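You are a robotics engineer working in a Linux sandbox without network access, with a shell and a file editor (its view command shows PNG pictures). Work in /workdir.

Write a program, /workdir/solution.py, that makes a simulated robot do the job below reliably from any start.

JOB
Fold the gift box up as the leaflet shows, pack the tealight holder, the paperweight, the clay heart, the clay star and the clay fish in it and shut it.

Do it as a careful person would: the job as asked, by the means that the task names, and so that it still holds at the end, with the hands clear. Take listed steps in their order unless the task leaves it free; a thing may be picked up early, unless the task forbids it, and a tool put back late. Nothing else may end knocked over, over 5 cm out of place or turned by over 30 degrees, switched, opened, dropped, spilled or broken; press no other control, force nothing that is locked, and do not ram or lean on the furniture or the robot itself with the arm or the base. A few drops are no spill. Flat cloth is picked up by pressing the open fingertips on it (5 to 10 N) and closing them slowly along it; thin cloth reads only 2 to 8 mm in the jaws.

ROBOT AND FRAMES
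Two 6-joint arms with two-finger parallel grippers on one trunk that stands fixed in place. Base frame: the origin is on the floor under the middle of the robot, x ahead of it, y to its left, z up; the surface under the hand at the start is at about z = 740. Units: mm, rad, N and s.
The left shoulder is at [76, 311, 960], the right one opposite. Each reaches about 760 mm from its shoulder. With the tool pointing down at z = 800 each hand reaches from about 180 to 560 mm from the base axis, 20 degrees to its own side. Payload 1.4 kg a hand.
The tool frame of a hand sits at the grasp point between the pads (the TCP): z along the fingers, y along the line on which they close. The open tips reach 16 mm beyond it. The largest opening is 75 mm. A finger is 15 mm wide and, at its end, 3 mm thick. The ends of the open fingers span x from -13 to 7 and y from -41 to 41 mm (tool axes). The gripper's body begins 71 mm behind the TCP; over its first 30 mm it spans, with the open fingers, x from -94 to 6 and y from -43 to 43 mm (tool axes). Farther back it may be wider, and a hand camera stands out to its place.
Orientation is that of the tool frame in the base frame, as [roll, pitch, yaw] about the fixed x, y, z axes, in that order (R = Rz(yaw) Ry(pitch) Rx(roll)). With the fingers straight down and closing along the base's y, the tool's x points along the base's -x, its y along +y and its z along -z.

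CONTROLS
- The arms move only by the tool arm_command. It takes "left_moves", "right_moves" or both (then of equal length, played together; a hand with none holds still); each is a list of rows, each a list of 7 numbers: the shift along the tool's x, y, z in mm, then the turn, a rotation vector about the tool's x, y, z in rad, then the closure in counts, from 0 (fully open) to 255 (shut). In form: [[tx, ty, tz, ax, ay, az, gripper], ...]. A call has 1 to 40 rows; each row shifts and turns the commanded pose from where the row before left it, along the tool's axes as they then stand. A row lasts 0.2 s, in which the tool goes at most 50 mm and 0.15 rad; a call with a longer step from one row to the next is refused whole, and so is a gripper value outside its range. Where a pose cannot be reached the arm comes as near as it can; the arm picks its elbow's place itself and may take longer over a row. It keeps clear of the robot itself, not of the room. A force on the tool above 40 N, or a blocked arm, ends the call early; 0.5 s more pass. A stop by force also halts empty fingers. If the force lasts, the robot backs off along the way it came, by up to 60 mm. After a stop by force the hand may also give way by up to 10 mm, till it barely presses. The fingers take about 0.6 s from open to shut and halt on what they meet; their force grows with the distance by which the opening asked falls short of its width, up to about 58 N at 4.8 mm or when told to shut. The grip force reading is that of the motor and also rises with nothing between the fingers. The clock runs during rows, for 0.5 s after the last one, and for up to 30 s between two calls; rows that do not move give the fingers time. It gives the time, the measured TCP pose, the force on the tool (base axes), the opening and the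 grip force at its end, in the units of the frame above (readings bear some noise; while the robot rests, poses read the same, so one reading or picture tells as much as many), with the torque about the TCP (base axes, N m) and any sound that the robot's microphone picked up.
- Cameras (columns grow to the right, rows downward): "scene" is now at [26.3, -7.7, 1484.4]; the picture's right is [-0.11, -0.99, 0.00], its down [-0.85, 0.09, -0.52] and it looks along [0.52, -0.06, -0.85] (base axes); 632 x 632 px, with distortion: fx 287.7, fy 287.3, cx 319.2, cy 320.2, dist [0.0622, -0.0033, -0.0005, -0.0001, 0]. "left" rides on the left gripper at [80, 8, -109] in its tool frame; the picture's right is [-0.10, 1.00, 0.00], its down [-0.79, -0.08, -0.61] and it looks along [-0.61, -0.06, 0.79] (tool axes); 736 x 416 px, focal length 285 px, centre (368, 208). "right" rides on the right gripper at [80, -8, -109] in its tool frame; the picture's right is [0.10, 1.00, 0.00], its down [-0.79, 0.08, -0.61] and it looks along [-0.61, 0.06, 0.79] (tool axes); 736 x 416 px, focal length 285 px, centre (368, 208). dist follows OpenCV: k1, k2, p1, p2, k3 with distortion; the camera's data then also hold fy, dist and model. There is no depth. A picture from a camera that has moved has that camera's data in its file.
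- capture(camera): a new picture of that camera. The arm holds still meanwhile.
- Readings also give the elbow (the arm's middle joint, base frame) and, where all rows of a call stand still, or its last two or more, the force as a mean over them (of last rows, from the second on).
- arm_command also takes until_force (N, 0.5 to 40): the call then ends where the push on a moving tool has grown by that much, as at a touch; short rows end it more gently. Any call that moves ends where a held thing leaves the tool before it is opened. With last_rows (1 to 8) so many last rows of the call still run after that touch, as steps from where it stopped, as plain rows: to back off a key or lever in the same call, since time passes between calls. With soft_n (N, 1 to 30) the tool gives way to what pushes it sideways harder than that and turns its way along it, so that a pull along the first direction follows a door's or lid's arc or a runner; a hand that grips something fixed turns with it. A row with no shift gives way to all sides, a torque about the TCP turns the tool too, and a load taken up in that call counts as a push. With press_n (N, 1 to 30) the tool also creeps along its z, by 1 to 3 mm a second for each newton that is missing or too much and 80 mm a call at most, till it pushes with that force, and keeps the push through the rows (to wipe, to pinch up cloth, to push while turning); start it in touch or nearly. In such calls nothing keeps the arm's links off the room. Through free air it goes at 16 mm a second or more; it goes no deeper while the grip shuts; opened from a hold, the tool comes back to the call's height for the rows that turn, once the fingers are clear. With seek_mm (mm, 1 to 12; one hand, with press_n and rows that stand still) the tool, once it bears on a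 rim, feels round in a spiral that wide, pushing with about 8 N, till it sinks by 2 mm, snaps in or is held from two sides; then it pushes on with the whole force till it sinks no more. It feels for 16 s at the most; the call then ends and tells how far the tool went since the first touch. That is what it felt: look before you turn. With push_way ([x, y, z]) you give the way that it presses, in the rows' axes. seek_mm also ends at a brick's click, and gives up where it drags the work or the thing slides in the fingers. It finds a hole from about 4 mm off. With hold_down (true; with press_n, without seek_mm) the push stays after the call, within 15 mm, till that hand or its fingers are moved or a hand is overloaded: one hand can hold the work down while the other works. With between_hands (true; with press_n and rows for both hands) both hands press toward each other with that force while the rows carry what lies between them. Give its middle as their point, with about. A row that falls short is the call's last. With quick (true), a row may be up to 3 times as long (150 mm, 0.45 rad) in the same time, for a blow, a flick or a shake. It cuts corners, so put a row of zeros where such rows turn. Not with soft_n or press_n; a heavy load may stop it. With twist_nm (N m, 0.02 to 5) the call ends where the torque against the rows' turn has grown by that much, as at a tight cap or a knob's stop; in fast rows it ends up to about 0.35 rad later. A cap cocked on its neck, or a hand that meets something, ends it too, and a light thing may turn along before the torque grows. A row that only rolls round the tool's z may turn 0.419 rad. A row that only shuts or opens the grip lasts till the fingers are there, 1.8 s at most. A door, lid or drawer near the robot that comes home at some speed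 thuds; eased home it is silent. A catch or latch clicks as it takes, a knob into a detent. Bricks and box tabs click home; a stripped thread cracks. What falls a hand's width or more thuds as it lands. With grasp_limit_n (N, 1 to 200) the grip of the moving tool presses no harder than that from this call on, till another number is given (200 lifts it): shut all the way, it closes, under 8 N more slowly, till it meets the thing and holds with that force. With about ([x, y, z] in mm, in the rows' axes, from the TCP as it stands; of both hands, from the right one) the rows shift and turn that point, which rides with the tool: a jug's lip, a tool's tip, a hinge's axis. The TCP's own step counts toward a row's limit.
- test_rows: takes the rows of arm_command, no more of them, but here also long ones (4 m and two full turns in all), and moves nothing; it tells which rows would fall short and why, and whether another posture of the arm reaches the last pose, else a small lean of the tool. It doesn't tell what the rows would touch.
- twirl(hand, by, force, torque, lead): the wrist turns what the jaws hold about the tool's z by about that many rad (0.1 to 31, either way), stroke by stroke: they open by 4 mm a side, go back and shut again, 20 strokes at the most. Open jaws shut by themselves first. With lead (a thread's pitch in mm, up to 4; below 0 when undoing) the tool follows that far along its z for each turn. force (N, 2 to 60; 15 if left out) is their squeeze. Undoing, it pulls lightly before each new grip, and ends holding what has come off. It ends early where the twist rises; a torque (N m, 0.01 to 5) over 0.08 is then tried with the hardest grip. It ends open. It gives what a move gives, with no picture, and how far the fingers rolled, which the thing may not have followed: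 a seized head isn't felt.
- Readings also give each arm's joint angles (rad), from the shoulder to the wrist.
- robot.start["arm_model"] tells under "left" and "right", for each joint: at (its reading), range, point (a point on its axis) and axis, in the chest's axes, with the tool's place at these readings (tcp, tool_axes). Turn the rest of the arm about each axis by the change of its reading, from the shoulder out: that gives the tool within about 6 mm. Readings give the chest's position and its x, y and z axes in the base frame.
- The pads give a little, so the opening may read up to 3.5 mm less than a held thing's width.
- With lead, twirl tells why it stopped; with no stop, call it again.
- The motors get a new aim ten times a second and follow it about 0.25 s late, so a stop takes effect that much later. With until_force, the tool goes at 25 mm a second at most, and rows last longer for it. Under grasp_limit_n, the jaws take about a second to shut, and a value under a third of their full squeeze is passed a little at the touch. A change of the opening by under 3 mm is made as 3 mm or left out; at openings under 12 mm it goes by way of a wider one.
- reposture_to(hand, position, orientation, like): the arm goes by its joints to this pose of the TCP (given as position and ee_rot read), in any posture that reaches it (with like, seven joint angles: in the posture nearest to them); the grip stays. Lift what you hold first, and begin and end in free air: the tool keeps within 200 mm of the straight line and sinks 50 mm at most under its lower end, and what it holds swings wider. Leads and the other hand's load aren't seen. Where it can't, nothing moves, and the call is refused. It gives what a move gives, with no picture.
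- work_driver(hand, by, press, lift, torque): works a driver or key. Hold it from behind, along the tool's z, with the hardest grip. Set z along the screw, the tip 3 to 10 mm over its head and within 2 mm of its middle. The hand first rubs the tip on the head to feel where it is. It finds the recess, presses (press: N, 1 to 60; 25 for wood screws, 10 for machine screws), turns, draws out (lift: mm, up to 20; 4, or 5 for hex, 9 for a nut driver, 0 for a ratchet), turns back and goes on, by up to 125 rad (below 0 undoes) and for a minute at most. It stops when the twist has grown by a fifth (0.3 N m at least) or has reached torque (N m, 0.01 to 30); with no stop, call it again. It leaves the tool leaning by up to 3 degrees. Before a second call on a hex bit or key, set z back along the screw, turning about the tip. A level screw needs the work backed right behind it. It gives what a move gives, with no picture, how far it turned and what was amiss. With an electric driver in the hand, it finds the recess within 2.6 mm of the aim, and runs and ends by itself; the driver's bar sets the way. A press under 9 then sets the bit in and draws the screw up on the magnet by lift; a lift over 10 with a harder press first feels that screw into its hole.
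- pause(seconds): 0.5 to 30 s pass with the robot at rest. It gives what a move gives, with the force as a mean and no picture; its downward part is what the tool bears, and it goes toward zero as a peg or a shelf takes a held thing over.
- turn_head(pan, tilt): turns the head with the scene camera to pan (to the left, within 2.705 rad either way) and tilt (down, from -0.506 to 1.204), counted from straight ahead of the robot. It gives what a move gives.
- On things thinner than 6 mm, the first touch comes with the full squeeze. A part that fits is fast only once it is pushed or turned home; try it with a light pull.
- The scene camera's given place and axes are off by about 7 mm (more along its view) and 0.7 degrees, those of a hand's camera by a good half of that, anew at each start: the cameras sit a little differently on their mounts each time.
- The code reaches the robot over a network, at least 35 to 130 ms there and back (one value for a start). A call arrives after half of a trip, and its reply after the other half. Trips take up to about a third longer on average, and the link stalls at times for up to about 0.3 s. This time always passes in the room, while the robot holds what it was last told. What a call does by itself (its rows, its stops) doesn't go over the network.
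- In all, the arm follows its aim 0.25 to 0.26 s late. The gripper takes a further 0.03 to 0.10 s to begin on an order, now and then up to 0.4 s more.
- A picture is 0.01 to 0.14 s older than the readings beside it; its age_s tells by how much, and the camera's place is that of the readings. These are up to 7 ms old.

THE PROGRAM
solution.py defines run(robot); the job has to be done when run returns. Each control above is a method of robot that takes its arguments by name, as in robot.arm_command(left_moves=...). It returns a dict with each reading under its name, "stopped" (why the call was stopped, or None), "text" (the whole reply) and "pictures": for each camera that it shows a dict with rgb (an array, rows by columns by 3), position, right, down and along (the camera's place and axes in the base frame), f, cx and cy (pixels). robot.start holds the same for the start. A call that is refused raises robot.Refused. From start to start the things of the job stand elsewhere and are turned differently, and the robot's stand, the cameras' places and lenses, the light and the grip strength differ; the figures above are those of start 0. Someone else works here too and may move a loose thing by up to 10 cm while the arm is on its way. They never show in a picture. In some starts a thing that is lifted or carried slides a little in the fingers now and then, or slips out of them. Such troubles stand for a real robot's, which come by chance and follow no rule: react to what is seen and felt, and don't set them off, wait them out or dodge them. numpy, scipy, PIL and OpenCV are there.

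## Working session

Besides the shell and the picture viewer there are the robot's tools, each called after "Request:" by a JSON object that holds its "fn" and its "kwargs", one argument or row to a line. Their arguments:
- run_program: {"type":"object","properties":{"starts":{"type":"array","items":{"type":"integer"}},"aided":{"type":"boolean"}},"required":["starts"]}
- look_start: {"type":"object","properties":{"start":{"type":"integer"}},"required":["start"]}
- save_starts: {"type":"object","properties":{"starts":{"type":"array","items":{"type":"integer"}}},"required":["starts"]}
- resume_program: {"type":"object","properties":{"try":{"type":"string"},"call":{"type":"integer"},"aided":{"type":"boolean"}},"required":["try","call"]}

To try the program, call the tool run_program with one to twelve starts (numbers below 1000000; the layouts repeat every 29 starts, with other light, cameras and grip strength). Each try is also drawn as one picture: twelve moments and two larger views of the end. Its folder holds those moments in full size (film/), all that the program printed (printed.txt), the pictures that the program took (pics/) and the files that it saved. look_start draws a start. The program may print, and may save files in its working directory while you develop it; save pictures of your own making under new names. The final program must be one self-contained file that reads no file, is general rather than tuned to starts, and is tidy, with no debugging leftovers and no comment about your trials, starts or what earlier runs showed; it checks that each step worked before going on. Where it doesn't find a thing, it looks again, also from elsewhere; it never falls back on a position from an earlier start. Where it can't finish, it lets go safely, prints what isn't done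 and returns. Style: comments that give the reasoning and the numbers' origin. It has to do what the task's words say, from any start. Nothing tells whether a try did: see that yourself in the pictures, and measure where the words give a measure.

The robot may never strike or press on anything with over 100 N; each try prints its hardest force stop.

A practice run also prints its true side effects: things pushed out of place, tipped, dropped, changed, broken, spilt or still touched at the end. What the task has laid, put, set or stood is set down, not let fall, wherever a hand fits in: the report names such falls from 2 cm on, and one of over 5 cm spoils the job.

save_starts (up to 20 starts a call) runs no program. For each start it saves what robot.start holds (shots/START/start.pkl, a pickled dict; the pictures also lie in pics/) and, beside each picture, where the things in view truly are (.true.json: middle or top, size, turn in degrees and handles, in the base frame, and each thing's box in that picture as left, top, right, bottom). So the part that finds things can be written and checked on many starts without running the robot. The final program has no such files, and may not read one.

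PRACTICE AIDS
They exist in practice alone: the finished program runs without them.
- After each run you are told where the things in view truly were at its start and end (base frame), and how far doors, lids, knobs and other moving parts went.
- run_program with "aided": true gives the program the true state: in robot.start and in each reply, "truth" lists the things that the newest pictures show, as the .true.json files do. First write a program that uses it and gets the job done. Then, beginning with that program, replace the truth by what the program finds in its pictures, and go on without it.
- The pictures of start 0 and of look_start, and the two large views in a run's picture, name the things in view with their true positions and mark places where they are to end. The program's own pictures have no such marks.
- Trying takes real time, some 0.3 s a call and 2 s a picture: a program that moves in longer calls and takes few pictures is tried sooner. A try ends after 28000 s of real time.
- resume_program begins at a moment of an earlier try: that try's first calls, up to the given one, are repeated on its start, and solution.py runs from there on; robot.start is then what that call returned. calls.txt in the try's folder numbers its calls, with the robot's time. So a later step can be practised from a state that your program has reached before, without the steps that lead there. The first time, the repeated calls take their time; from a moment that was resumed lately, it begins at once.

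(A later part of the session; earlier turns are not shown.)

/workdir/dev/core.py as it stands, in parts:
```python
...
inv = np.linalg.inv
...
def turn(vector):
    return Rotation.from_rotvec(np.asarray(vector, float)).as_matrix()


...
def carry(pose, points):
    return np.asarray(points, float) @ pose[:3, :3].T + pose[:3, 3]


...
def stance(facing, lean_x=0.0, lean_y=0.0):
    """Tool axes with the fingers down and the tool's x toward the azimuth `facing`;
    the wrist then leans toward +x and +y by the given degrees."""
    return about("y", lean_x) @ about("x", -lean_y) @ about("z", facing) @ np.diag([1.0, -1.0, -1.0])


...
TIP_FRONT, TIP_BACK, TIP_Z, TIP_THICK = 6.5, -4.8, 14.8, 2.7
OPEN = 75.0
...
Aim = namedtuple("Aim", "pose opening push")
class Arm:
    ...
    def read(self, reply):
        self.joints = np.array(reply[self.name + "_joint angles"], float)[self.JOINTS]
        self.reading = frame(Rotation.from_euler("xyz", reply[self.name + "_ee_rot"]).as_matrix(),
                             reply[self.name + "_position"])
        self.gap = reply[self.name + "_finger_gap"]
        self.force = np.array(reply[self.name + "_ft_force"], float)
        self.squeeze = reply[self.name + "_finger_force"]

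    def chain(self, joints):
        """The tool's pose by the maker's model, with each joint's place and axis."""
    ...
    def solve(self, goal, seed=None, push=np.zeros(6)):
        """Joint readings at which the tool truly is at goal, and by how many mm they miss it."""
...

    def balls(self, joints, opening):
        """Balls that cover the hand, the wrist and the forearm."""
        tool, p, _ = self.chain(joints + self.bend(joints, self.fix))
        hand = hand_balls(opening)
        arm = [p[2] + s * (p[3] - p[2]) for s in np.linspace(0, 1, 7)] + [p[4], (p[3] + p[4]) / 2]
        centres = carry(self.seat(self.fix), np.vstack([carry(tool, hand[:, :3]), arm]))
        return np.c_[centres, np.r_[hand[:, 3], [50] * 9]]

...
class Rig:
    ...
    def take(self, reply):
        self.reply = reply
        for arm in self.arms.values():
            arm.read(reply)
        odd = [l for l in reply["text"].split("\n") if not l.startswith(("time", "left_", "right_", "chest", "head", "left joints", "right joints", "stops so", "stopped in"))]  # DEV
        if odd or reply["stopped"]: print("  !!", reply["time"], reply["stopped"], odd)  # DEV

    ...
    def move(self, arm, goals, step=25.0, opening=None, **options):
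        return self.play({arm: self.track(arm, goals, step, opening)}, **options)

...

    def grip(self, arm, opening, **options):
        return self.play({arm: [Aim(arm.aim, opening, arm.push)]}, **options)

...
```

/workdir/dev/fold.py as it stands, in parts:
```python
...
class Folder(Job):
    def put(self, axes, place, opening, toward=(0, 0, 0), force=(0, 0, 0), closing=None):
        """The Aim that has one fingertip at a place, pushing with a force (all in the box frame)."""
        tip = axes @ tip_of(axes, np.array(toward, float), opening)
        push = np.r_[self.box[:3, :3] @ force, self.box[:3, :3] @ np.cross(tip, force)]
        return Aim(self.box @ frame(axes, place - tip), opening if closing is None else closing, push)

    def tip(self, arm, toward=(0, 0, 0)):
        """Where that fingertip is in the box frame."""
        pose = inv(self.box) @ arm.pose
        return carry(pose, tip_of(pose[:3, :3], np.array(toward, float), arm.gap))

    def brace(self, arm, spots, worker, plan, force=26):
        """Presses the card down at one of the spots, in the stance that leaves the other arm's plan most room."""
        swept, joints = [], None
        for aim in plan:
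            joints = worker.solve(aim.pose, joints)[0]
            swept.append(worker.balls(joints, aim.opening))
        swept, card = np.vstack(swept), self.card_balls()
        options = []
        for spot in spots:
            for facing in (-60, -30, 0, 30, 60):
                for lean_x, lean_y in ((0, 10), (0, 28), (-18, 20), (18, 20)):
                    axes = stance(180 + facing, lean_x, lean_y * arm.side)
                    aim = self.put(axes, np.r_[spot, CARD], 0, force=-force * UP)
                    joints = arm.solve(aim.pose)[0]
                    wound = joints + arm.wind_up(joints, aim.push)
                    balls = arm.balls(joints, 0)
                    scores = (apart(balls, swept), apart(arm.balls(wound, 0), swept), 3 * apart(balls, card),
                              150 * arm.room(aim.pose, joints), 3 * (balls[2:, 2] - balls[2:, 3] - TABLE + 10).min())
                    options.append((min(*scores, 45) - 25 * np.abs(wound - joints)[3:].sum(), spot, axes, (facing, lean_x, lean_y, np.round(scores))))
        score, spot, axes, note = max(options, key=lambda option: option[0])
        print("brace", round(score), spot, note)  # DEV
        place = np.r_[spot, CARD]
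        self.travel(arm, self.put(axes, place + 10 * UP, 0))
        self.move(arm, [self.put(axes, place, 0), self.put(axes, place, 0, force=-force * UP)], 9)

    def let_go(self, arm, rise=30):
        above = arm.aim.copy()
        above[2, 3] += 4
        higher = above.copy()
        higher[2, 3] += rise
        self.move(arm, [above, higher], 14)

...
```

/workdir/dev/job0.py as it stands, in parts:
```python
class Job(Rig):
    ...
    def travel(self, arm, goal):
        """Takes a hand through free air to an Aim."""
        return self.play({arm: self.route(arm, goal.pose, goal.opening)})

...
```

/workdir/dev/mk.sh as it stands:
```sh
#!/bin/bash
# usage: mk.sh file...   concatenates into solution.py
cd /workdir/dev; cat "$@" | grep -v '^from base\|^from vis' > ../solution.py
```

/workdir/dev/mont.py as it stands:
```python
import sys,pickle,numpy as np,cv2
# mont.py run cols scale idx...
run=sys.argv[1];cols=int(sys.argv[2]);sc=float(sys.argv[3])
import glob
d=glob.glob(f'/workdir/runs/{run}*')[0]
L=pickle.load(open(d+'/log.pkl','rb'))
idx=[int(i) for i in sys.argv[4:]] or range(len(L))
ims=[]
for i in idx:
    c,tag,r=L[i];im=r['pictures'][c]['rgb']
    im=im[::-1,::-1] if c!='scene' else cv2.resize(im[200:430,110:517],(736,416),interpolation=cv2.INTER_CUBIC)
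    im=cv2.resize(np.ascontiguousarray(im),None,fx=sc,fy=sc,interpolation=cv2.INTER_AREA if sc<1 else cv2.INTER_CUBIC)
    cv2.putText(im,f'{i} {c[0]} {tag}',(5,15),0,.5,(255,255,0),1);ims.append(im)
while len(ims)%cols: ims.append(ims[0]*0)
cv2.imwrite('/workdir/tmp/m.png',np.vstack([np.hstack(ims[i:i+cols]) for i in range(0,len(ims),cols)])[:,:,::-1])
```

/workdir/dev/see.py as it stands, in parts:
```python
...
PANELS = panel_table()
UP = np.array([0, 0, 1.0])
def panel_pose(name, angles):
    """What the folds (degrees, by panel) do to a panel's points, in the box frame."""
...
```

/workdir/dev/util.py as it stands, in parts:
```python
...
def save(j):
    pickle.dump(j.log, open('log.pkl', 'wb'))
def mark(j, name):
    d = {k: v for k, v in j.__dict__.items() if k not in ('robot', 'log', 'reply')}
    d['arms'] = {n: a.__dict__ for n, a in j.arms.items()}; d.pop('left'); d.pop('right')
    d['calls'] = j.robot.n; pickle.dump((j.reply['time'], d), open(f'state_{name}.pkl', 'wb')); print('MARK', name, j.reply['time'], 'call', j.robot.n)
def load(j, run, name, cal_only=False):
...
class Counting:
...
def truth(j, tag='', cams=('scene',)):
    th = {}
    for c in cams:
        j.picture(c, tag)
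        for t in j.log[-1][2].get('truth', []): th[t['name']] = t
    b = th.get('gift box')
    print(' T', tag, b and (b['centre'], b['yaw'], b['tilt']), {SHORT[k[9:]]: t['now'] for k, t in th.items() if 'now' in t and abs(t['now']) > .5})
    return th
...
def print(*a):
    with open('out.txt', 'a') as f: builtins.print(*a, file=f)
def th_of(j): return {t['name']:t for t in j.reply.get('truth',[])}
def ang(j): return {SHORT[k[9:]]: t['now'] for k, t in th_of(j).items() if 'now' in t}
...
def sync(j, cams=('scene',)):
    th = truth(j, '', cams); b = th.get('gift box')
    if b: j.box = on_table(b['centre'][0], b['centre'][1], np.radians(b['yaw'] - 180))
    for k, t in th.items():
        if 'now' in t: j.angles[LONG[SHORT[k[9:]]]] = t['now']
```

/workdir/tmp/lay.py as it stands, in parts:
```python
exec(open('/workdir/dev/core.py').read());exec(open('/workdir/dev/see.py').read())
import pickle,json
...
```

View /workdir/tmp/m.png

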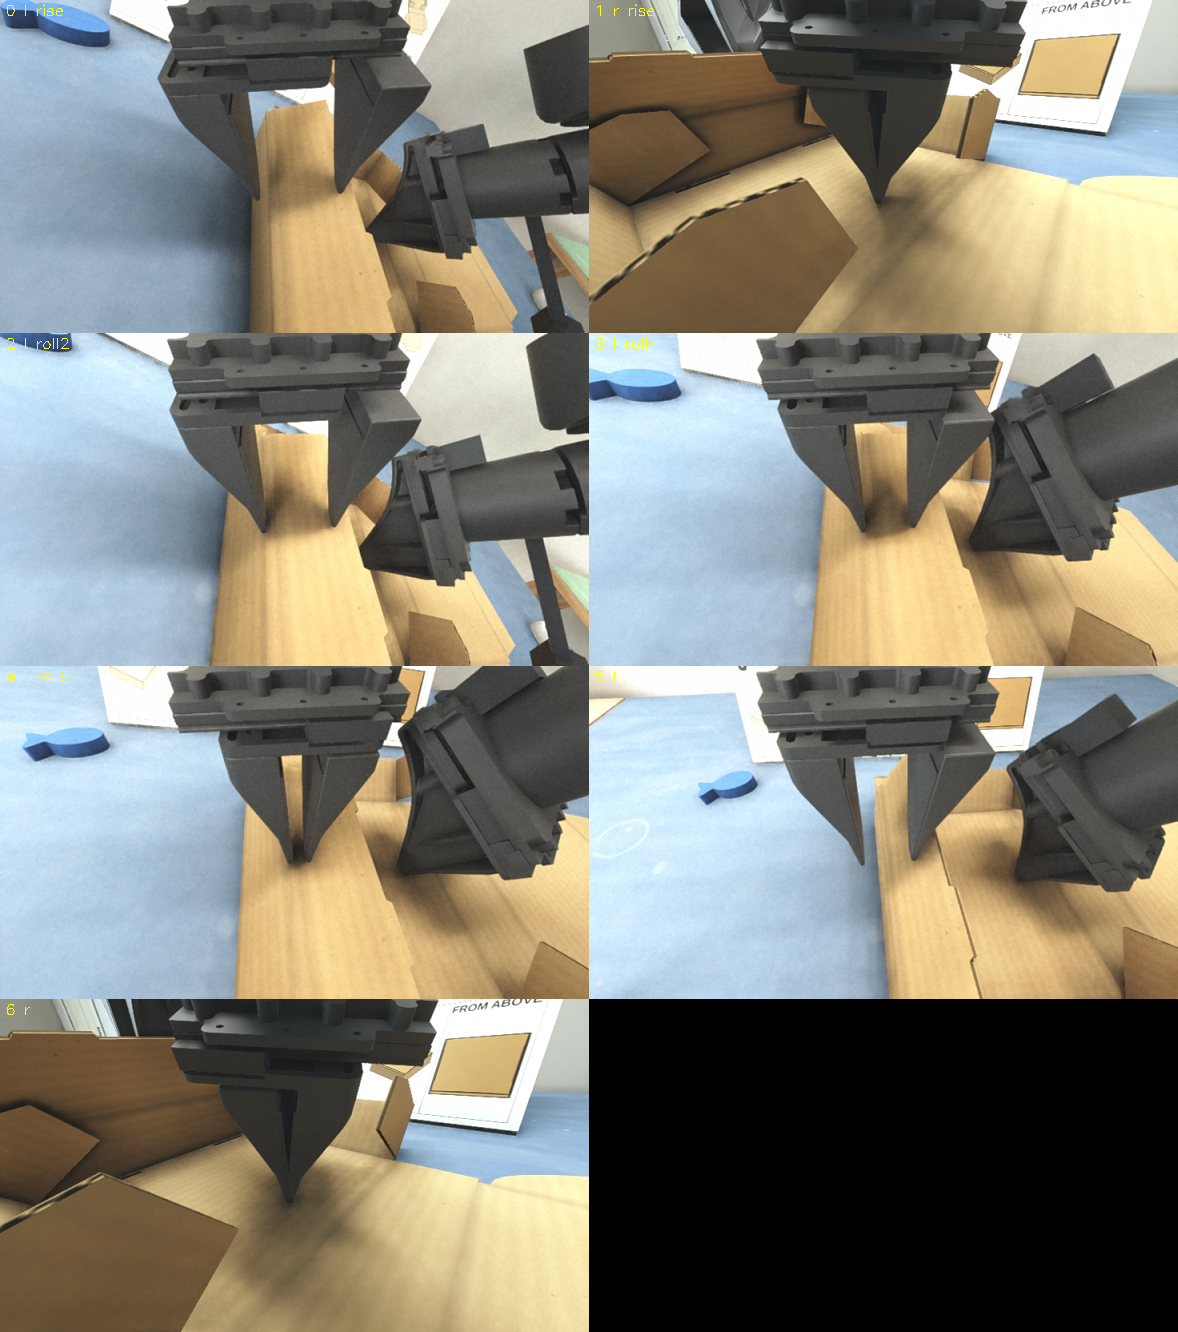

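```bash
cd /workdir
python - <<'E'
import re
s=open('/workdir/dev/core.py').read()
s=s.replace('''    def balls(self, joints, opening):''','''    def give(self):
        """How many mm the fingertips give way for each newton (3 x 3)."""
        tool, points, axes = self.chain(self.joints)
        levers = np.cross(axes, carry(tool, [0, 0, TIP_Z]) - points)
        return levers.T @ (levers / (1000 * self.STIFFNESS[:, None]))

    def balls(self, joints, opening):''')
s=s.replace('''    def grip(self, arm, opening, **options):''','''    def steer(self, arm, aims, step=8, most=7.0, tolerance=3.0, **options):
        """Goes through pushing Aims. The card never resists quite as foreseen, so what the fingertips
        miss is made up by a further push of at most `most` N. Returns the last miss in mm."""
        extra = np.zeros(3)
        for aim in aims:
            for _ in range(3):
                lever = aim.pose[:3, 2] * TIP_Z
                if not self.move(arm, aim._replace(push=aim.push + np.r_[extra, np.cross(lever, extra)]), step, **options):
                    return np.inf
                miss = carry(aim.pose, [0, 0, TIP_Z]) - carry(arm.pose, [0, 0, TIP_Z])
                if getattr(self, "loud", 0): print("   s", carry(inv(self.box) @ aim.pose, [0, 0, TIP_Z]), "miss", miss @ self.box[:3, :3], "F", (aim.push[:3] + extra) @ self.box[:3, :3], "gap", arm.gap, arm.squeeze, {k: v for k, v in ang(self).items() if k in self.loud}, th_of(self).get("gift box", {}).get("centre"))  # DEV
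                spent = np.linalg.norm(extra) > most - .1
                extra = extra + .8 * np.linalg.solve(arm.give() + 1.0 * np.eye(3), miss)
                extra *= min(1, most / (np.linalg.norm(extra) + 1e-9))
                if np.linalg.norm(miss) < 2 * tolerance or spent:
                    break
        return np.linalg.norm(miss)

    def grip(self, arm, opening, **options):''')
open('/workdir/dev/core.py','w').write(s)
E
cat > dev/front.py <<'E'


def face(name, angle, reach, along):
    """A point of a panel's underside at that fold, `reach` from its crease and `along` it; the way that
    the panel extends; and the way into it. The inner wall shares its fold with the wall top."""
    panel, angles = PANELS[name], dict.fromkeys(PANELS, 0)
    angles.update({"top": angle / 2, "inner": angle / 2} if name == "inner" else {name: angle})
    pose = panel_pose(name, angles)
    point = panel.hinge * [1, 1, 0] + reach * panel.out + along * np.abs(np.cross(panel.out, UP))
    return carry(pose, point), pose[:3, :3] @ panel.out, pose[:3, 2]


def length_of(name):
    panel = PANELS[name]
    return ((panel.corners - panel.hinge) @ panel.out).max()


def moment(angle):
    return 1.9 * angle + 35


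class Front(Folder):
    def prise_plan(self, name, along, axes, top=36):
        """Aims that catch a flat panel's edge with the shut fingertips, lift it by friction and let it go."""
        out, length = PANELS[name].out, length_of(name)

        def aim(place, push=(0, 0, 0)):
            return self.put(axes, place + TIP_THICK * out, 0, force=push)

        edge = face(name, 0, length, along)[0]
        catch = [aim(edge + 9 * out + 25 * UP), aim(edge + 9 * out), aim(edge + 9 * out, -6 * UP), aim(edge, -2 * out - 6 * UP),
                 aim(edge, -7 * out - 6 * UP), aim(edge, -6 * out - 2 * UP)]
        lift = []
        for angle in np.linspace(4, top, 7):
            point, onward, inward = face(name, angle, length, along)
            lift.append(aim(point + inward, -5.5 * onward + min(2, angle / 7) * inward))
        return catch, lift, [aim(point + 8 * out), aim(edge + 10 * out + point * UP)]

    def arc_plan(self, name, along, axes, rest, angle):
        out, length = PANELS[name].out, length_of(name)

        def aim(place, push=(0, 0, 0)):
            return self.put(axes, place + TIP_THICK * out, 0, force=push)

        slope = np.degrees(np.arcsin(-axes[:, 2] @ out)) - 9
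        up_finger = np.sin(np.radians(slope)) * out + np.cos(np.radians(slope)) * UP
        into = np.sin(np.radians(slope)) * UP - np.cos(np.radians(slope)) * out
        edge = face(name, rest, length, along)[0]
        foot = edge - (edge[2] - 1) * up_finger
        under, fold = [aim(foot + 9 * out + 30 * UP), aim(foot + 9 * out), aim(foot, 2 * into)], []
        for a in np.linspace(rest + 10, angle, int((angle - rest) / 15) + 1):
            bite, share = np.interp(a, [rest, 55], [edge[2] - 1, 15]), .5 if name == "inner" else 1
            if a < 90 - slope:
                force = min(5, moment(a * share) / length / np.sin(np.radians(a + slope)))
                fold.append(aim(face(name, a, length, along)[0] - bite * up_finger, force * into))
            else:
                point, _, inward = face(name, a, length - bite, along)
                fold.append(aim(point, moment(a * share) / (length - bite) * inward))
        leave = [aim(face(name, a, length - 15, along)[0]) for a in np.linspace(angle, .45 * angle, 4)]
        return under, fold, leave + [aim(face(name, .45 * angle, length + 25, along)[0] + 5 * out)]

    def roll_plan(self):
        out = PANELS["front"].out

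        def aim(y, z, lean, opening, push=(0, 0, 0)):
            return self.put(stance(180, 0, lean), np.array([-6, y, z]), opening, out, push)

        under = [aim(165, 70, 28, OPEN), aim(153, 1.5, 28, OPEN), aim(142, 1.5, 28, OPEN, [0, -5, -1])]
        rise = [aim(140, 8, 28, OPEN, [0, -5, 2]), aim(135, 14, 28, OPEN, [0, -4.5, 2]), aim(126, 21, 28, OPEN, [0, -3.5, 2]),
                aim(114, 28, 28, OPEN, [0, -3.5, 2]), aim(101, 35, 28, OPEN, [0, -4.5, 1]), aim(90, 38, 28, OPEN, [0, -6, 0])]
        roll = [aim(89, 38, 28, 55, [0, -6, -1]), aim(89, 34, 24, 44, [0, -4, -3]), aim(89, 31, 16, 37, [0, -3, -5]),
                aim(89, 27, 8, 30, [0, -3, -5]), aim(88.5, 25, 2, 20, [0, -4, -4]), aim(88, 22, 0, 10, [0, -4, -2])]
        return under, rise, roll
E
cat > dev/e13.py <<'E'
def run(robot):
    j=Front(Counting(robot));L,R=j.left,j.right;load(j,'028','ears');j.loud=('fw','top','iw','ffe','nfe','ns','fs')
    def s(tag): print(tag,j.tip(L,(0,1,0)),L.gap,L.squeeze,{k:v for k,v in ang(j).items() if k in j.loud},th_of(j).get('gift box',{}).get('centre'))
    catch,lift,leave=j.prise_plan('inner',0,stance(180,0,3),45)
    under,fold,back=j.arc_plan('inner',0,stance(180,0,30),13,160)
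    j.travel(L,catch[0]);j.nearest=999;j.brace(R,[(x,y) for x in(-15,0,15) for y in (93,100)],L,catch+lift+fold,20)
    j.move(L,catch,8);s('catch');j.move(L,lift,3);s('lift');j.move(L,leave,10);s('rest')
    j.move(L,under,12);s('under')
    j.steer(L,fold);truth(j,'folded',('left',));j.take(j.robot.pause(seconds=4))
    j.move(L,back,14);sync(j,('left',));print(j.nearest);j.let_go(R)
    under,rise,roll=j.roll_plan()
    j.travel(L,under[0]);j.brace(R,[(0,-45),(-30,-45)],L,under+rise+roll);sync(j,('left','right'));mark(j,'creased')
    under,rise,roll=j.roll_plan()
    j.move(L,under,10);s('under')
    j.steer(L,rise);truth(j,'risen',('left','right'))
    j.steer(L,roll,5,grasp_limit_n=40);truth(j,'rolled',('left','right'));mark(j,'rolled')
    j.move(L,[Aim(L.aim,0,L.push)]*5,5);s('shut')
    j.move(L,[Aim(L.aim,30,np.zeros(6))]*3,5);s('open')
    j.let_go(L,60);sync(j,('left','right'))
    save(j)
E
dev/mk.sh core.py see.py job0.py fold.py front.py util.py e13.py
```

```text
(no output)
```

Request:
{"fn": "resume_program", "kwargs": {
  "try": "runs/028_start18",
  "call": 198,
  "aided": true
}}

```text
start 18: the program ran to its end; ended at 661 s after 61 calls; force stops 0; side effects: gift is still touched; picture: runs/034_start18/film.png
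truly, at the start (base frame, mm): gift box middle [412.0, 99.0, 741.0], turned -178.0 degrees; tealight holder middle [312.0, -414.0, 749.0], turned 127.0 degrees; gift box inside top [412.0, 97.0, 743.0], turned -178.0 degrees; paperweight middle [535.0, -299.0, 749.0], turned -63.0 degrees; clay heart middle [388.0, 496.0, 748.0], turned 177.0 degrees; clay star middle [292.0, 346.0, 748.0], turned -171.0 degrees; clay fish middle [554.0, 331.0, 748.0], turned 111.0 degrees; gift box right lid wing middle [307.0, -127.0, 741.0], turned to 0.0 degrees (shut 90.0, open 0.0); gift box right back ear middle [294.0, -17.0, 741.0], turned to 0.0 degrees (shut 90.0, open 0.0); gift box lid middle [419.0, -121.0, 741.0], turned to 0.0 degrees (shut 90.0, open 0.0); gift box back wall middle [416.0, -14.0, 741.0], turned to -0.0 degrees (shut 90.0, open 0.0); gift box lid flap middle [422.0, -223.0, 741.0], turned to 0.0 degrees (shut 90.0, open 0.0); gift box right side middle [290.0, 95.0, 741.0], turned to 0.0 degrees (shut 90.0, open 0.0); gift box left lid wing middle [531.0, -120.0, 741.0], turned to 0.0 degrees (shut 90.0, open 0.0); gift box left back ear middle [538.0, -9.0, 741.0], turned to 0.0 degrees (shut 90.0, open 0.0); gift box left side middle [534.0, 102.0, 741.0], turned to 0.0 degrees (shut 90.0, open 0.0)
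truly, at the end (base frame, mm): gift box middle [386.0, 57.0, 741.0], turned -180.0 degrees; gift box inside top [386.0, 55.0, 743.0], turned -180.0 degrees; clay star middle [292.0, 346.0, 748.0], turned -171.0 degrees; clay fish middle [554.0, 331.0, 748.0], turned 111.0 degrees; gift box back wall middle [386.0, -56.0, 741.0], turned to 0.1 degrees (shut 90.0, open 0.0); gift box left back ear middle [465.0, -27.0, 776.0], turned to 90.0 degrees (shut 90.0, open 0.0); gift box right back ear middle [307.0, -27.0, 775.0], turned to 89.8 degrees (shut 90.0, open 0.0); gift box right front ear middle [307.0, 142.0, 776.0], turned to 84.5 degrees (shut 90.0, open 0.0); gift box front wall middle [385.0, 169.0, 742.0], turned to -0.0 degrees (shut 90.0, open 0.0); gift box left front ear middle [464.0, 141.0, 776.0], turned to 87.9 degrees (shut 90.0, open 0.0); gift box left side middle [491.0, 57.0, 765.0], turned to 68.8 degrees (shut 90.0, open 0.0); gift box wall top middle [385.0, 198.0, 741.0], turned to -0.0 degrees (shut 90.0, open 0.0); gift box right side middle [280.0, 56.0, 765.0], turned to 69.3 degrees (shut 90.0, open 0.0); gift box inner wall middle [385.0, 226.0, 742.0], turned to 0.1 degrees (shut 90.0, open 0.0); gift box lid middle [386.0, -163.0, 742.0], turned to -0.1 degrees (shut 90.0, open 0.0); gift box left lid wing middle [498.0, -166.0, 742.0], turned to 0.2 degrees (shut 90.0, open 0.0)
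truly, parts that move: gift box right lid wing turns from 90 (shut) to 0 (open) degrees: 0 at the start, 0 to 0.2 on the way, 0.2 at the end; gift box right back ear turns from 90 (shut) to 0 (open) degrees: 0 at the start, 0 to 89.9 on the way, 89.8 at the end; gift box lid turns from 90 (shut) to 0 (open) degrees: 0 at the start, -0.1 to 0 on the way, -0.1 at the end; gift box back wall turns from 90 (shut) to 0 (open) degrees: -0 at the start, -0 to 0.1 on the way, 0.1 at the end; gift box lid flap turns from 90 (shut) to 0 (open) degrees: 0 at the start, 0 to 0.2 on the way, 0.2 at the end; gift box right side turns from 90 (shut) to 0 (open) degrees: 0 at the start, 0 to 69.4 on the way, 69.3 at the end; gift box left lid wing turns from 90 (shut) to 0 (open) degrees: 0 at the start, 0 to 0.2 on the way, 0.2 at the end; gift box left back ear turns from 90 (shut) to 0 (open) degrees: 0 at the start, 0 to 90.1 on the way, 90 at the end
```

```bash
cd /workdir && dev/o;  python dev/mont.py 034 2 0.7
```

```text
12:49
brace 8 (15, 93) (-30, -18, 20, array([ 15.,  50.,  27., 112.,  35.]))
catch [  0.3 198.3   0.2] 0.0 37.8 {'iw': 0.1, 'fw': 0.2, 'top': 0.2, 'ffe': 88.0, 'nfe': 84.5, 'fs': 68.9, 'ns': 69.4} [386.0, 57.0, 742.0]
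lift [  0.8 190.3  34.9] 0.0 38.3 {'iw': 8.7, 'fw': 10.5, 'top': 9.5, 'ffe': 88.0, 'nfe': 84.5, 'fs': 68.9, 'ns': 69.4} [386.0, 57.0, 741.0]
rest [  2.5 203.9  36.7] 0.0 38.3 {'fw': 0.1, 'iw': -0.1, 'ffe': 88.0, 'top': -0.1, 'nfe': 84.5, 'fs': 68.9, 'ns': 69.4} [386.0, 57.0, 741.0]
under [  1.5 180.4   6.1] 0.0 38.5 {'iw': -0.1, 'fw': 0.1, 'top': -0.1, 'ffe': 88.0, 'nfe': 84.5, 'fs': 68.9, 'ns': 69.4} [386.0, 57.0, 741.0]
   s [  0.9 187.9   9.4] miss [ 0.1  9.5 -2.5] F [ 0.  -1.6  0.6] gap 0.0 37.7 {'iw': -0.1, 'fw': 0.1, 'top': -0.1, 'ffe': 88.0, 'nfe': 84.5, 'fs': 68.9, 'ns': 69.4} [386.0, 57.0, 741.0]
   s [  0.9 187.9   9.4] miss [-1.   3.8 -0.6] F [-0.1  0.   0.8] gap 0.0 38.7 {'iw': -0.1, 'fw': 0.1, 'top': -0.1, 'ffe': 88.0, 'nfe': 84.5, 'fs': 68.9, 'ns': 69.4} [386.0, 57.0, 741.0]
   s [  0.9 180.9  20. ] miss [-1.3  1.  -0.1] F [-0.3  0.7  1. ] gap 0.0 38.5 {'iw': -0.1, 'fw': 0.1, 'top': -0.1, 'ffe': 88.0, 'nfe': 84.5, 'fs': 68.9, 'ns': 69.4} [386.0, 57.0, 741.0]
   s [  0.9 171.   28.5] miss [-1.1  0.  -0.1] F [-0.5  0.8  1.1] gap 0.0 38.9 {'iw': -0.0, 'fw': 0.1, 'top': -0.1, 'ffe': 88.0, 'nfe': 84.5, 'fs': 68.9, 'ns': 69.4} [386.0, 57.0, 741.0]
   s [  0.9 159.5  35.7] miss [ 1.9  0.9 -1.1] F [-0.6  0.6  1.2] gap 0.0 37.9 {'fw': 0.1, 'iw': -0.0, 'top': -0.1, 'ffe': 88.0, 'nfe': 84.5, 'fs': 68.9, 'ns': 69.4} [386.0, 57.0, 741.0]
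   s [  0.9 150.3  38.9] miss [ 0.9  4.4 -2.5] F [-0.4 -0.9  0.5] gap 0.0 38.8 {'fw': 0.1, 'top': -0.1, 'iw': -0.0, 'ffe': 88.0, 'nfe': 84.5, 'fs': 68.9, 'ns': 69.4} [386.0, 57.0, 741.0]
   s [  0.9 140.9  39.6] miss [-0.3  3.5 -0.5] F [-0.3 -0.6 -0.8] gap 0.0 38.3 {'fw': 0.1, 'top': -0.1, 'iw': -0.0, 'ffe': 88.0, 'nfe': 84.5, 'fs': 68.9, 'ns': 69.4} [386.0, 57.0, 741.0]
   s [  0.9 131.6  38. ] miss [ 1.4 -0.8  1.9] F [-0.4 -0.1 -1.7] gap 0.0 38.7 {'fw': 0.1, 'top': -0.1, 'iw': -0.0, 'ffe': 88.0, 'nfe': 84.5, 'fs': 68.9, 'ns': 69.4} [386.0, 57.0, 741.0]
   s [  0.9 123.1  34. ] miss [ 0.8 -3.   5.1] F [-0.3  0.2 -2.5] gap 0.0 38.2 {'top': -0.1, 'fw': 0.1, 'iw': -0.0, 'ffe': 88.0, 'nfe': 84.5, 'fs': 68.9, 'ns': 69.4} [386.0, 57.0, 741.0]
   s [  0.9 116.   28.1] miss [ 1.8 -5.5  5.1] F [-0.3  0.7 -2.6] gap 0.0 38.6 {'fw': 0.1, 'top': -0.1, 'iw': -0.0, 'ffe': 88.0, 'nfe': 84.5, 'fs': 68.9, 'ns': 69.4} [386.0, 57.0, 741.0]
   s [  0.9 116.   28.1] miss [ 0.1 -2.1  4.3] F [-0.3  0.1 -1.8] gap 0.0 38.9 {'fw': 0.1, 'top': -0.1, 'iw': -0.0, 'ffe': 88.0, 'nfe': 84.5, 'fs': 68.9, 'ns': 69.4} [386.0, 57.0, 741.0]
   s [  0.9 110.8  20.7] miss [ 0.9 -5.8  4.1] F [-0.4  1.2 -1.8] gap 0.0 38.3 {'fw': 0.1, 'top': -0.1, 'iw': -0.0, 'ffe': 88.0, 'nfe': 84.5, 'fs': 68.9, 'ns': 69.4} [386.0, 57.0, 741.0]
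   s [  0.9 110.8  20.7] miss [ 1.  -3.1  2.7] F [-0.4  0.5 -1.2] gap 0.0 38.5 {'fw': 0.1, 'top': -0.1, 'iw': -0.0, 'ffe': 88.0, 'nfe': 84.5, 'fs': 68.9, 'ns': 69.4} [386.0, 57.0, 741.0]
 T folded ([386.0, 57.0, 741.0], -180.0, 0) {'ffe': 88.0, 'nfe': 84.5, 'fs': 68.9, 'ns': 69.4, 'fbe': 90.1, 'nbe': 89.8}
 T  ([386.0, 57.0, 741.0], -180.0, 0) {'ffe': 88.0, 'nfe': 84.5, 'fs': 68.9, 'ns': 69.4, 'fbe': 90.1, 'nbe': 89.8}
17.370465787803454
brace 28 (0, -45) (0, -18, 20, array([ 52.,  75.,  35., 169.,  39.]))
 T  ([386.0, 57.0, 741.0], -180.0, 0) {'fbe': 90.1, 'nbe': 89.8, 'nfe': 84.5, 'fs': 68.9, 'ffe': 88.0}
MARK creased 631.3 call 228
under [ -5.4 121.8   6.7] 75.0 0.0 {'fw': -0.0, 'top': -0.0, 'nfe': 84.5, 'ffe': 88.0, 'iw': 0.1, 'fs': 68.8} [386.0, 57.0, 741.0]
   s [ -5.1 106.9  25.6] miss [ -3.2  22.6 -12.4] F [ 0. -5.  2.] gap 75.0 0.1 {'fw': -0.0, 'top': -0.0, 'nfe': 84.5, 'ffe': 88.0, 'iw': 0.1, 'fs': 68.8} [386.0, 57.0, 741.0]
   s [ -5.1 106.9  25.6] miss [-1.6 10.5 -5.5] F [-0.2 -1.3  1.3] gap 75.0 0.2 {'fw': -0.0, 'top': -0.0, 'nfe': 84.5, 'ffe': 88.0, 'iw': 0.1, 'fs': 68.8} [386.0, 57.0, 741.0]
   s [ -5.1 106.9  25.6] miss [ 1.2  3.7 -1.4] F [-0.3  0.3  0.9] gap 75.0 0.1 {'fw': -0.0, 'top': -0.0, 'nfe': 84.5, 'iw': 0.1, 'ffe': 88.0, 'fs': 68.8} [386.0, 57.0, 741.0]
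   s [ -5.1 101.9  31.6] miss [ 2.2 -2.1  3.3] F [-0.2  1.3  0.8] gap 75.0 0.0 {'fw': -0.0, 'top': -0.0, 'iw': 0.1, 'nfe': 84.5, 'ffe': 88.0, 'fs': 68.8} [386.0, 57.0, 741.0]
   s [-5.1 92.9 38.6] miss [ 0.7 -4.8  1.2] F [-0.1  2.2  1.5] gap 75.0 0.0 {'fw': -0.0, 'top': -0.0, 'nfe': 84.5, 'iw': 0.1, 'ffe': 88.0, 'fs': 68.8} [386.0, 57.0, 741.0]
   s [-5.1 80.9 45.6] miss [-0.2 -1.9  1. ] F [-0.   1.4  1.3] gap 75.0 0.1 {'fw': -0.0, 'nfe': 84.5, 'top': -0.0, 'ffe': 88.0, 'iw': 0.1, 'fs': 68.8} [386.0, 57.0, 741.0]
   s [-5.1 67.9 52.6] miss [-2.   1.6 -0.2] F [-0.1  0.1  0.4] gap 75.0 0.0 {'fw': -0.0, 'nfe': 84.5, 'ffe': 88.0, 'top': -0.0, 'fs': 68.8, 'iw': 0.1} [386.0, 57.0, 741.0]
   s [-5.1 56.9 55.6] miss [ 0.9  5.8 -1.6] F [-0.3 -1.1 -0.4] gap 75.0 0.1 {'nfe': 84.5, 'fw': -0.0, 'ffe': 88.0, 'top': -0.0, 'fs': 68.8, 'ns': 69.3} [386.0, 57.0, 741.0]
   s [-5.1 56.9 55.6] miss [ 0.1  3.8 -0.9] F [-0.2 -0.1 -0.2] gap 75.0 0.0 {'nfe': 84.5, 'fw': -0.0, 'ffe': 88.0, 'top': -0.0, 'fs': 68.8, 'ns': 69.3} [386.0, 57.0, 741.0]
 T risen ([386.0, 57.0, 741.0], -180.0, 0) {'fbe': 90.0, 'nfe': 84.5, 'nbe': 89.8, 'ffe': 88.0, 'fs': 68.8, 'ns': 69.3}
   s [-5.1 64.7 50.9] miss [ -2.7  24.8 -11. ] F [-0. -6. -1.] gap 54.6 0.1 {'nfe': 84.5, 'ffe': 88.0, 'fw': -0.0, 'fs': 68.8, 'top': -0.0, 'ns': 69.3} [386.0, 57.0, 741.0]
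   s [-5.1 64.7 50.9] miss [-0.8  9.7 -4.5] F [-0.2 -1.7 -0.9] gap 54.6 0.1 {'nfe': 84.5, 'fw': -0.0, 'ffe': 88.0, 'top': -0.0, 'fs': 68.8, 'ns': 69.3} [386.0, 57.0, 741.0]
   s [-5.1 64.7 50.9] miss [-0.6  3.  -1.1] F [-0.2 -0.2 -1. ] gap 54.6 0.0 {'fw': -0.0, 'nfe': 84.5, 'ffe': 87.9, 'top': -0.0, 'fs': 68.8, 'ns': 69.3} [386.0, 57.0, 741.0]
   s [-5.1 68.9 42.9] miss [  3.7 -12.2   8.7] F [-0.2  2.3 -3. ] gap 43.6 0.1 {'fw': -0.0, 'nfe': 84.5, 'top': -0.0, 'ffe': 87.9, 'iw': 0.1, 'fs': 68.8} [386.0, 57.0, 741.0]
   s [-5.1 68.9 42.9] miss [ 2.7 -5.5  7.4] F [-0.2  0.9 -1.7] gap 43.6 0.1 {'fw': -0.0, 'nfe': 84.5, 'top': -0.0, 'ffe': 87.9, 'iw': 0.1, 'fs': 68.8} [386.0, 57.0, 741.0]
   s [-5.1 68.9 42.9] miss [ 1.7 -0.8  3. ] F [-0.2  0.6 -0.2] gap 43.6 0.0 {'fw': -0.0, 'nfe': 84.5, 'ffe': 87.9, 'top': -0.0, 'iw': 0.1, 'fs': 68.8} [386.0, 57.0, 741.0]
   s [-5.1 71.2 36.1] miss [ 1.7 -8.8  3. ] F [-0.1  1.7 -1.5] gap 36.6 0.1 {'fw': -0.0, 'nfe': 84.5, 'top': -0.0, 'ffe': 87.9, 'iw': 0.1, 'fs': 68.8} [386.0, 57.0, 741.0]
   s [-5.1 71.2 36.1] miss [ 1.2 -3.1  2.2] F [-0.1  0.6 -1.3] gap 36.6 0.0 {'fw': -0.0, 'nfe': 84.5, 'top': -0.0, 'ffe': 87.9, 'iw': 0.1, 'fs': 68.8} [386.0, 57.0, 741.0]
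   s [-5.1 74.1 29.1] miss [-0.6 -0.2 -0.1] F [-0.1  0.3 -1. ] gap 29.5 0.1 {'fw': -0.0, 'nfe': 84.5, 'top': -0.0, 'ffe': 87.9, 'iw': 0.1, 'fs': 68.8} [386.0, 57.0, 741.0]
   s [-5.1 78.5 25.3] miss [-2.1  6.8 -1.6] F [-0.1 -0.8  0. ] gap 19.6 0.0 {'fw': -0.0, 'nfe': 84.5, 'ffe': 87.9, 'top': -0.0, 'iw': 0.1, 'fs': 68.8} [386.0, 57.0, 741.0]
   s [-5.1 78.5 25.3] miss [-0.8  2.8 -0.6] F [-0.2  0.  -0.1] gap 19.6 0.1 {'fw': -0.0, 'nfe': 84.5, 'top': -0.0, 'ffe': 87.9, 'iw': 0.1, 'fs': 68.8} [386.0, 57.0, 741.0]
   s [-5.1 83.  22. ] miss [-1.   1.1 -4.4] F [-0.2  0.4  1.9] gap 9.2 0.1 {'fw': -0.0, 'nfe': 84.5, 'top': -0.0, 'ffe': 87.9, 'iw': 0.1, 'fs': 68.8} [386.0, 57.0, 741.0]
 T rolled ([386.0, 57.0, 741.0], -180.0, 0) {'nfe': 84.5, 'fbe': 90.0, 'ffe': 87.9, 'nbe': 89.8, 'fs': 68.8}
MARK rolled 655.7 call 254
shut [-4.4 82.4 26.6] 0.0 38.5 {'fw': -0.0, 'top': -0.0, 'nfe': 84.5, 'ffe': 87.9, 'iw': 0.1, 'fs': 68.8} [386.0, 57.0, 741.0]
open [-4.1 96.1 23.6] 30.0 0.1 {'fw': -0.0, 'top': -0.0, 'nfe': 84.5, 'ffe': 87.9, 'iw': 0.1, 'fs': 68.8} [386.0, 57.0, 741.0]
 T  ([386.0, 57.0, 741.0], -180.0, 0) {'fbe': 90.0, 'nbe': 89.8, 'nfe': 84.5, 'ffe': 87.9, 'fs': 68.8, 'ns': 69.3}
```

```bash
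cd /workdir && python - <<'E'
s=open('dev/front.py').read()
s=s.replace('''    def prise_plan(self, name, along, axes, top=36):''','''    def prise_plan(self, name, along, axes, top=36, lean=0):''')
s=s.replace('''        def aim(place, push=(0, 0, 0)):
            return self.put(axes, place + TIP_THICK * out, 0, force=push)

        edge = face(name, 0''','''        def aim(place, push=(0, 0, 0)):
            tilt = np.radians(lean) * np.clip(place[2] / 20, 0, 1)
            return self.put(turn(tilt * np.cross(UP, out)) @ axes, place + TIP_THICK * out, 0, force=push)

        edge = face(name, 0''')
open('dev/front.py','w').write(s)
s=open('dev/fold.py').read()
s=s.replace("((0, 10), (0, 28), (-18, 20), (18, 20))","((0, 10), (0, 25), (0, 35), (-18, 20), (18, 20), (-15, 33))")
open('dev/fold.py','w').write(s)
s=open('dev/e13.py').read()
s=s.replace("stance(180,0,3),45)","stance(180,0,3),45,22)").replace("for y in (93,100)]","for y in (106,)]").replace("13,160)","13,155)")
s=s.replace("s('rest')\n","s('rest')\n    assert ang(j)['top']>5\n")
open('dev/e13.py','w').write(s)
E
dev/mk.sh core.py see.py job0.py fold.py front.py util.py e13.py
```

```text
(no output)
```

Request:
{"fn": "resume_program", "kwargs": {
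  "try": "runs/028_start18",
  "call": 198,
  "aided": true
}}

```text
start 18: the program crashed; ended at 601 s after 6 calls; force stops 0; side effects: gift front is still touched; picture: runs/035_start18/film.png
truly, at the start (base frame, mm): gift box middle [412.0, 99.0, 741.0], turned -178.0 degrees; tealight holder middle [312.0, -414.0, 749.0], turned 127.0 degrees; gift box inside top [412.0, 97.0, 743.0], turned -178.0 degrees; paperweight middle [535.0, -299.0, 749.0], turned -63.0 degrees; clay heart middle [388.0, 496.0, 748.0], turned 177.0 degrees; clay star middle [292.0, 346.0, 748.0], turned -171.0 degrees; clay fish middle [554.0, 331.0, 748.0], turned 111.0 degrees; gift box right lid wing middle [307.0, -127.0, 741.0], turned to 0.0 degrees (shut 90.0, open 0.0); gift box right back ear middle [294.0, -17.0, 741.0], turned to 0.0 degrees (shut 90.0, open 0.0); gift box lid middle [419.0, -121.0, 741.0], turned to 0.0 degrees (shut 90.0, open 0.0); gift box back wall middle [416.0, -14.0, 741.0], turned to -0.0 degrees (shut 90.0, open 0.0); gift box lid flap middle [422.0, -223.0, 741.0], turned to 0.0 degrees (shut 90.0, open 0.0); gift box right side middle [290.0, 95.0, 741.0], turned to 0.0 degrees (shut 90.0, open 0.0); gift box left lid wing middle [531.0, -120.0, 741.0], turned to 0.0 degrees (shut 90.0, open 0.0); gift box left back ear middle [538.0, -9.0, 741.0], turned to 0.0 degrees (shut 90.0, open 0.0); gift box left side middle [534.0, 102.0, 741.0], turned to 0.0 degrees (shut 90.0, open 0.0)
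truly, at the end (base frame, mm): gift box middle [386.0, 57.0, 742.0], turned -180.0 degrees; tealight holder middle [312.0, -414.0, 749.0], turned 127.0 degrees; gift box inside top [386.0, 55.0, 743.0], turned -180.0 degrees; clay heart middle [388.0, 496.0, 748.0], turned 177.0 degrees; clay star middle [292.0, 346.0, 748.0], turned -171.0 degrees; clay fish middle [554.0, 331.0, 748.0], turned 111.0 degrees; gift box front wall middle [386.0, 169.0, 741.0], turned to 0.0 degrees (shut 90.0, open 0.0); gift box wall top middle [386.0, 198.0, 741.0], turned to -0.1 degrees (shut 90.0, open 0.0); gift box inner wall middle [386.0, 226.0, 741.0], turned to 0.1 degrees (shut 90.0, open 0.0); gift box right front ear middle [307.0, 143.0, 776.0], turned to 84.5 degrees (shut 90.0, open 0.0); gift box left front ear middle [464.0, 141.0, 776.0], turned to 88.0 degrees (shut 90.0, open 0.0); gift box right side middle [280.0, 57.0, 766.0], turned to 69.4 degrees (shut 90.0, open 0.0); gift box left side middle [491.0, 57.0, 765.0], turned to 68.9 degrees (shut 90.0, open 0.0); gift box right back ear middle [307.0, -26.0, 776.0], turned to 89.9 degrees (shut 90.0, open 0.0); gift box back wall middle [386.0, -55.0, 742.0], turned to -0.1 degrees (shut 90.0, open 0.0); gift box lid middle [386.0, -162.0, 742.0], turned to 0.0 degrees (shut 90.0, open 0.0)
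truly, parts that move: gift box right lid wing turns from 90 (shut) to 0 (open) degrees: 0 at the start, 0 to 0.2 on the way, 0.2 at the end; gift box right back ear turns from 90 (shut) to 0 (open) degrees: 0 at the start, 0 to 89.9 on the way, 89.9 at the end; gift box lid turns from 90 (shut) to 0 (open) degrees: 0 at the start, 0 to 0 on the way, 0 at the end; gift box back wall turns from 90 (shut) to 0 (open) degrees: -0 at the start, -0.1 to -0 on the way, -0.1 at the end; gift box lid flap turns from 90 (shut) to 0 (open) degrees: 0 at the start, 0 to 0.2 on the way, 0.2 at the end; gift box right side turns from 90 (shut) to 0 (open) degrees: 0 at the start, 0 to 69.4 on the way, 69.4 at the end; gift box left lid wing turns from 90 (shut) to 0 (open) degrees: 0 at the start, 0 to 0.2 on the way, 0.2 at the end; gift box left back ear turns from 90 (shut) to 0 (open) degrees: 0 at the start, 0 to 90.1 on the way, 90.1 at the end
Traceback (most recent call last):
  File "solution.py", line 1000, in run
    assert ang(j)['top']>5
           ^^^^^^^^^^^^^^^
AssertionError
```

```bash
cd /workdir && dev/o;  python dev/mont.py 035 2 0.7
```

```text
12:51
brace 2 (-15, 106) (-30, -15, 33, array([  9.,  72.,  19., 105.,  32.]))
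catch [  0.7 198.4  -0.2] 0.0 38.7 {'iw': 0.1, 'fw': 0.0, 'top': 0.1, 'nfe': 84.5, 'ffe': 88.0, 'ns': 69.4, 'fs': 68.9} [386.0, 57.0, 742.0]
lift [ -0.6 161.1  39.6] 0.0 38.9 {'fw': 0.0, 'iw': 0.1, 'top': -0.1, 'nfe': 84.5, 'ffe': 88.0, 'ns': 69.4, 'fs': 68.9} [386.0, 57.0, 742.0]
rest [  0.6 202.7  37.5] 0.0 38.5 {'fw': 0.0, 'top': -0.1, 'iw': 0.1, 'nfe': 84.5, 'ffe': 88.0, 'ns': 69.4, 'fs': 68.9} [386.0, 57.0, 742.0]
  File "<frozen runpy>", line 203, in _run_module_as_main
  File "<frozen runpy>", line 88, in _run_code
  File "solution.py", line 1000, in run
    assert ang(j)['top']>5
           ^^^^^^^^^^^^^^^
AssertionErrorTraceback (most recent call last):
  File "/workdir/dev/mont.py", line 6, in <module>
    L=pickle.load(open(d+'/log.pkl','rb'))
                  ~~~~^^^^^^^^^^^^^^^^^^^
FileNotFoundError: [Errno 2] No such file or directory: '/workdir/runs/035_start18/log.pkl'
```

```bash
cd /workdir && sed -i "s/stance(180,0,3),45,22)/stance(180,0,2),45,0)/" dev/e13.py && dev/mk.sh core.py see.py job0.py fold.py front.py util.py e13.py
```

```text
(no output)
```

Request:
{"fn": "resume_program", "kwargs": {
  "try": "runs/028_start18",
  "call": 198,
  "aided": true
}}

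```text
start 18: the program crashed; ended at 600 s after 6 calls; force stops 0; side effects: gift front is still touched; picture: runs/036_start18/film.png
truly, at the start (base frame, mm): gift box middle [412.0, 99.0, 741.0], turned -178.0 degrees; tealight holder middle [312.0, -414.0, 749.0], turned 127.0 degrees; gift box inside top [412.0, 97.0, 743.0], turned -178.0 degrees; paperweight middle [535.0, -299.0, 749.0], turned -63.0 degrees; clay heart middle [388.0, 496.0, 748.0], turned 177.0 degrees; clay star middle [292.0, 346.0, 748.0], turned -171.0 degrees; clay fish middle [554.0, 331.0, 748.0], turned 111.0 degrees; gift box right lid wing middle [307.0, -127.0, 741.0], turned to 0.0 degrees (shut 90.0, open 0.0); gift box right back ear middle [294.0, -17.0, 741.0], turned to 0.0 degrees (shut 90.0, open 0.0); gift box lid middle [419.0, -121.0, 741.0], turned to 0.0 degrees (shut 90.0, open 0.0); gift box back wall middle [416.0, -14.0, 741.0], turned to -0.0 degrees (shut 90.0, open 0.0); gift box lid flap middle [422.0, -223.0, 741.0], turned to 0.0 degrees (shut 90.0, open 0.0); gift box right side middle [290.0, 95.0, 741.0], turned to 0.0 degrees (shut 90.0, open 0.0); gift box left lid wing middle [531.0, -120.0, 741.0], turned to 0.0 degrees (shut 90.0, open 0.0); gift box left back ear middle [538.0, -9.0, 741.0], turned to 0.0 degrees (shut 90.0, open 0.0); gift box left side middle [534.0, 102.0, 741.0], turned to 0.0 degrees (shut 90.0, open 0.0)
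truly, at the end (base frame, mm): gift box middle [385.0, 57.0, 742.0], turned -180.0 degrees; tealight holder middle [312.0, -414.0, 749.0], turned 127.0 degrees; gift box inside top [385.0, 55.0, 743.0], turned -180.0 degrees; clay heart middle [388.0, 496.0, 748.0], turned 177.0 degrees; clay star middle [292.0, 346.0, 748.0], turned -171.0 degrees; clay fish middle [554.0, 331.0, 748.0], turned 111.0 degrees; gift box front wall middle [385.0, 169.0, 741.0], turned to 0.0 degrees (shut 90.0, open 0.0); gift box wall top middle [385.0, 198.0, 742.0], turned to 2.0 degrees (shut 90.0, open 0.0); gift box inner wall middle [385.0, 226.0, 742.0], turned to -1.2 degrees (shut 90.0, open 0.0); gift box right front ear middle [307.0, 143.0, 776.0], turned to 84.5 degrees (shut 90.0, open 0.0); gift box left front ear middle [464.0, 141.0, 776.0], turned to 88.0 degrees (shut 90.0, open 0.0); gift box right side middle [280.0, 57.0, 766.0], turned to 69.4 degrees (shut 90.0, open 0.0); gift box left side middle [491.0, 57.0, 765.0], turned to 68.9 degrees (shut 90.0, open 0.0); gift box right back ear middle [307.0, -27.0, 775.0], turned to 89.9 degrees (shut 90.0, open 0.0); gift box back wall middle [386.0, -56.0, 742.0], turned to -0.1 degrees (shut 90.0, open 0.0); gift box lid middle [386.0, -163.0, 742.0], turned to 0.0 degrees (shut 90.0, open 0.0)
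truly, parts that move: gift box right lid wing turns from 90 (shut) to 0 (open) degrees: 0 at the start, 0 to 0.2 on the way, 0.2 at the end; gift box right back ear turns from 90 (shut) to 0 (open) degrees: 0 at the start, 0 to 89.9 on the way, 89.9 at the end; gift box lid turns from 90 (shut) to 0 (open) degrees: 0 at the start, 0 to 0 on the way, 0 at the end; gift box back wall turns from 90 (shut) to 0 (open) degrees: -0 at the start, -0.1 to -0 on the way, -0.1 at the end; gift box lid flap turns from 90 (shut) to 0 (open) degrees: 0 at the start, 0 to 0.2 on the way, 0.2 at the end; gift box right side turns from 90 (shut) to 0 (open) degrees: 0 at the start, 0 to 69.4 on the way, 69.4 at the end; gift box left lid wing turns from 90 (shut) to 0 (open) degrees: 0 at the start, 0 to 0.2 on the way, 0.2 at the end; gift box left back ear turns from 90 (shut) to 0 (open) degrees: 0 at the start, 0 to 90.1 on the way, 90.1 at the end
Traceback (most recent call last):
  File "solution.py", line 1000, in run
    assert ang(j)['top']>5
           ^^^^^^^^^^^^^^^
AssertionError
```

```bash
cd /workdir && dev/o;  python dev/mont.py 036 2 0.7
```

```text
12:52
brace 2 (-15, 106) (-30, -15, 33, array([  9.,  72.,  19., 105.,  32.]))
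catch [  0.6 198.3  -0.1] 0.0 38.7 {'iw': 0.1, 'fw': 0.0, 'top': 0.2, 'nfe': 84.5, 'ffe': 88.0, 'ns': 69.4, 'fs': 68.9} [386.0, 57.0, 742.0]
lift [  0.4 189.4  32.2] 0.0 37.5 {'fw': 2.1, 'iw': 13.8, 'top': 17.9, 'nfe': 84.5, 'ffe': 88.0, 'ns': 69.4, 'fs': 68.9} [386.0, 57.0, 742.0]
rest [  2.4 205.1  36.2] 0.0 38.5 {'fw': 0.0, 'top': 2.0, 'iw': -1.2, 'nfe': 84.5, 'ffe': 88.0, 'ns': 69.4, 'fs': 68.9} [385.0, 57.0, 742.0]
  File "<frozen runpy>", line 203, in _run_module_as_main
  File "<frozen runpy>", line 88, in _run_code
  File "solution.py", line 1000, in run
    assert ang(j)['top']>5
           ^^^^^^^^^^^^^^^
AssertionErrorTraceback (most recent call last):
  File "/workdir/dev/mont.py", line 6, in <module>
    L=pickle.load(open(d+'/log.pkl','rb'))
                  ~~~~^^^^^^^^^^^^^^^^^^^
FileNotFoundError: [Errno 2] No such file or directory: '/workdir/runs/036_start18/log.pkl'
```

```bash
cd /workdir && sed -i "s/min(2, angle \/ 7)/min(3, angle \/ 6)/; s/-5.5 \* onward/-6 * onward/" dev/front.py && sed -i "s/stance(180,0,2),45,0)/stance(180,0,2),50,0)/" dev/e13.py && dev/mk.sh core.py see.py job0.py fold.py front.py util.py e13.py
```

```text
(no output)
```

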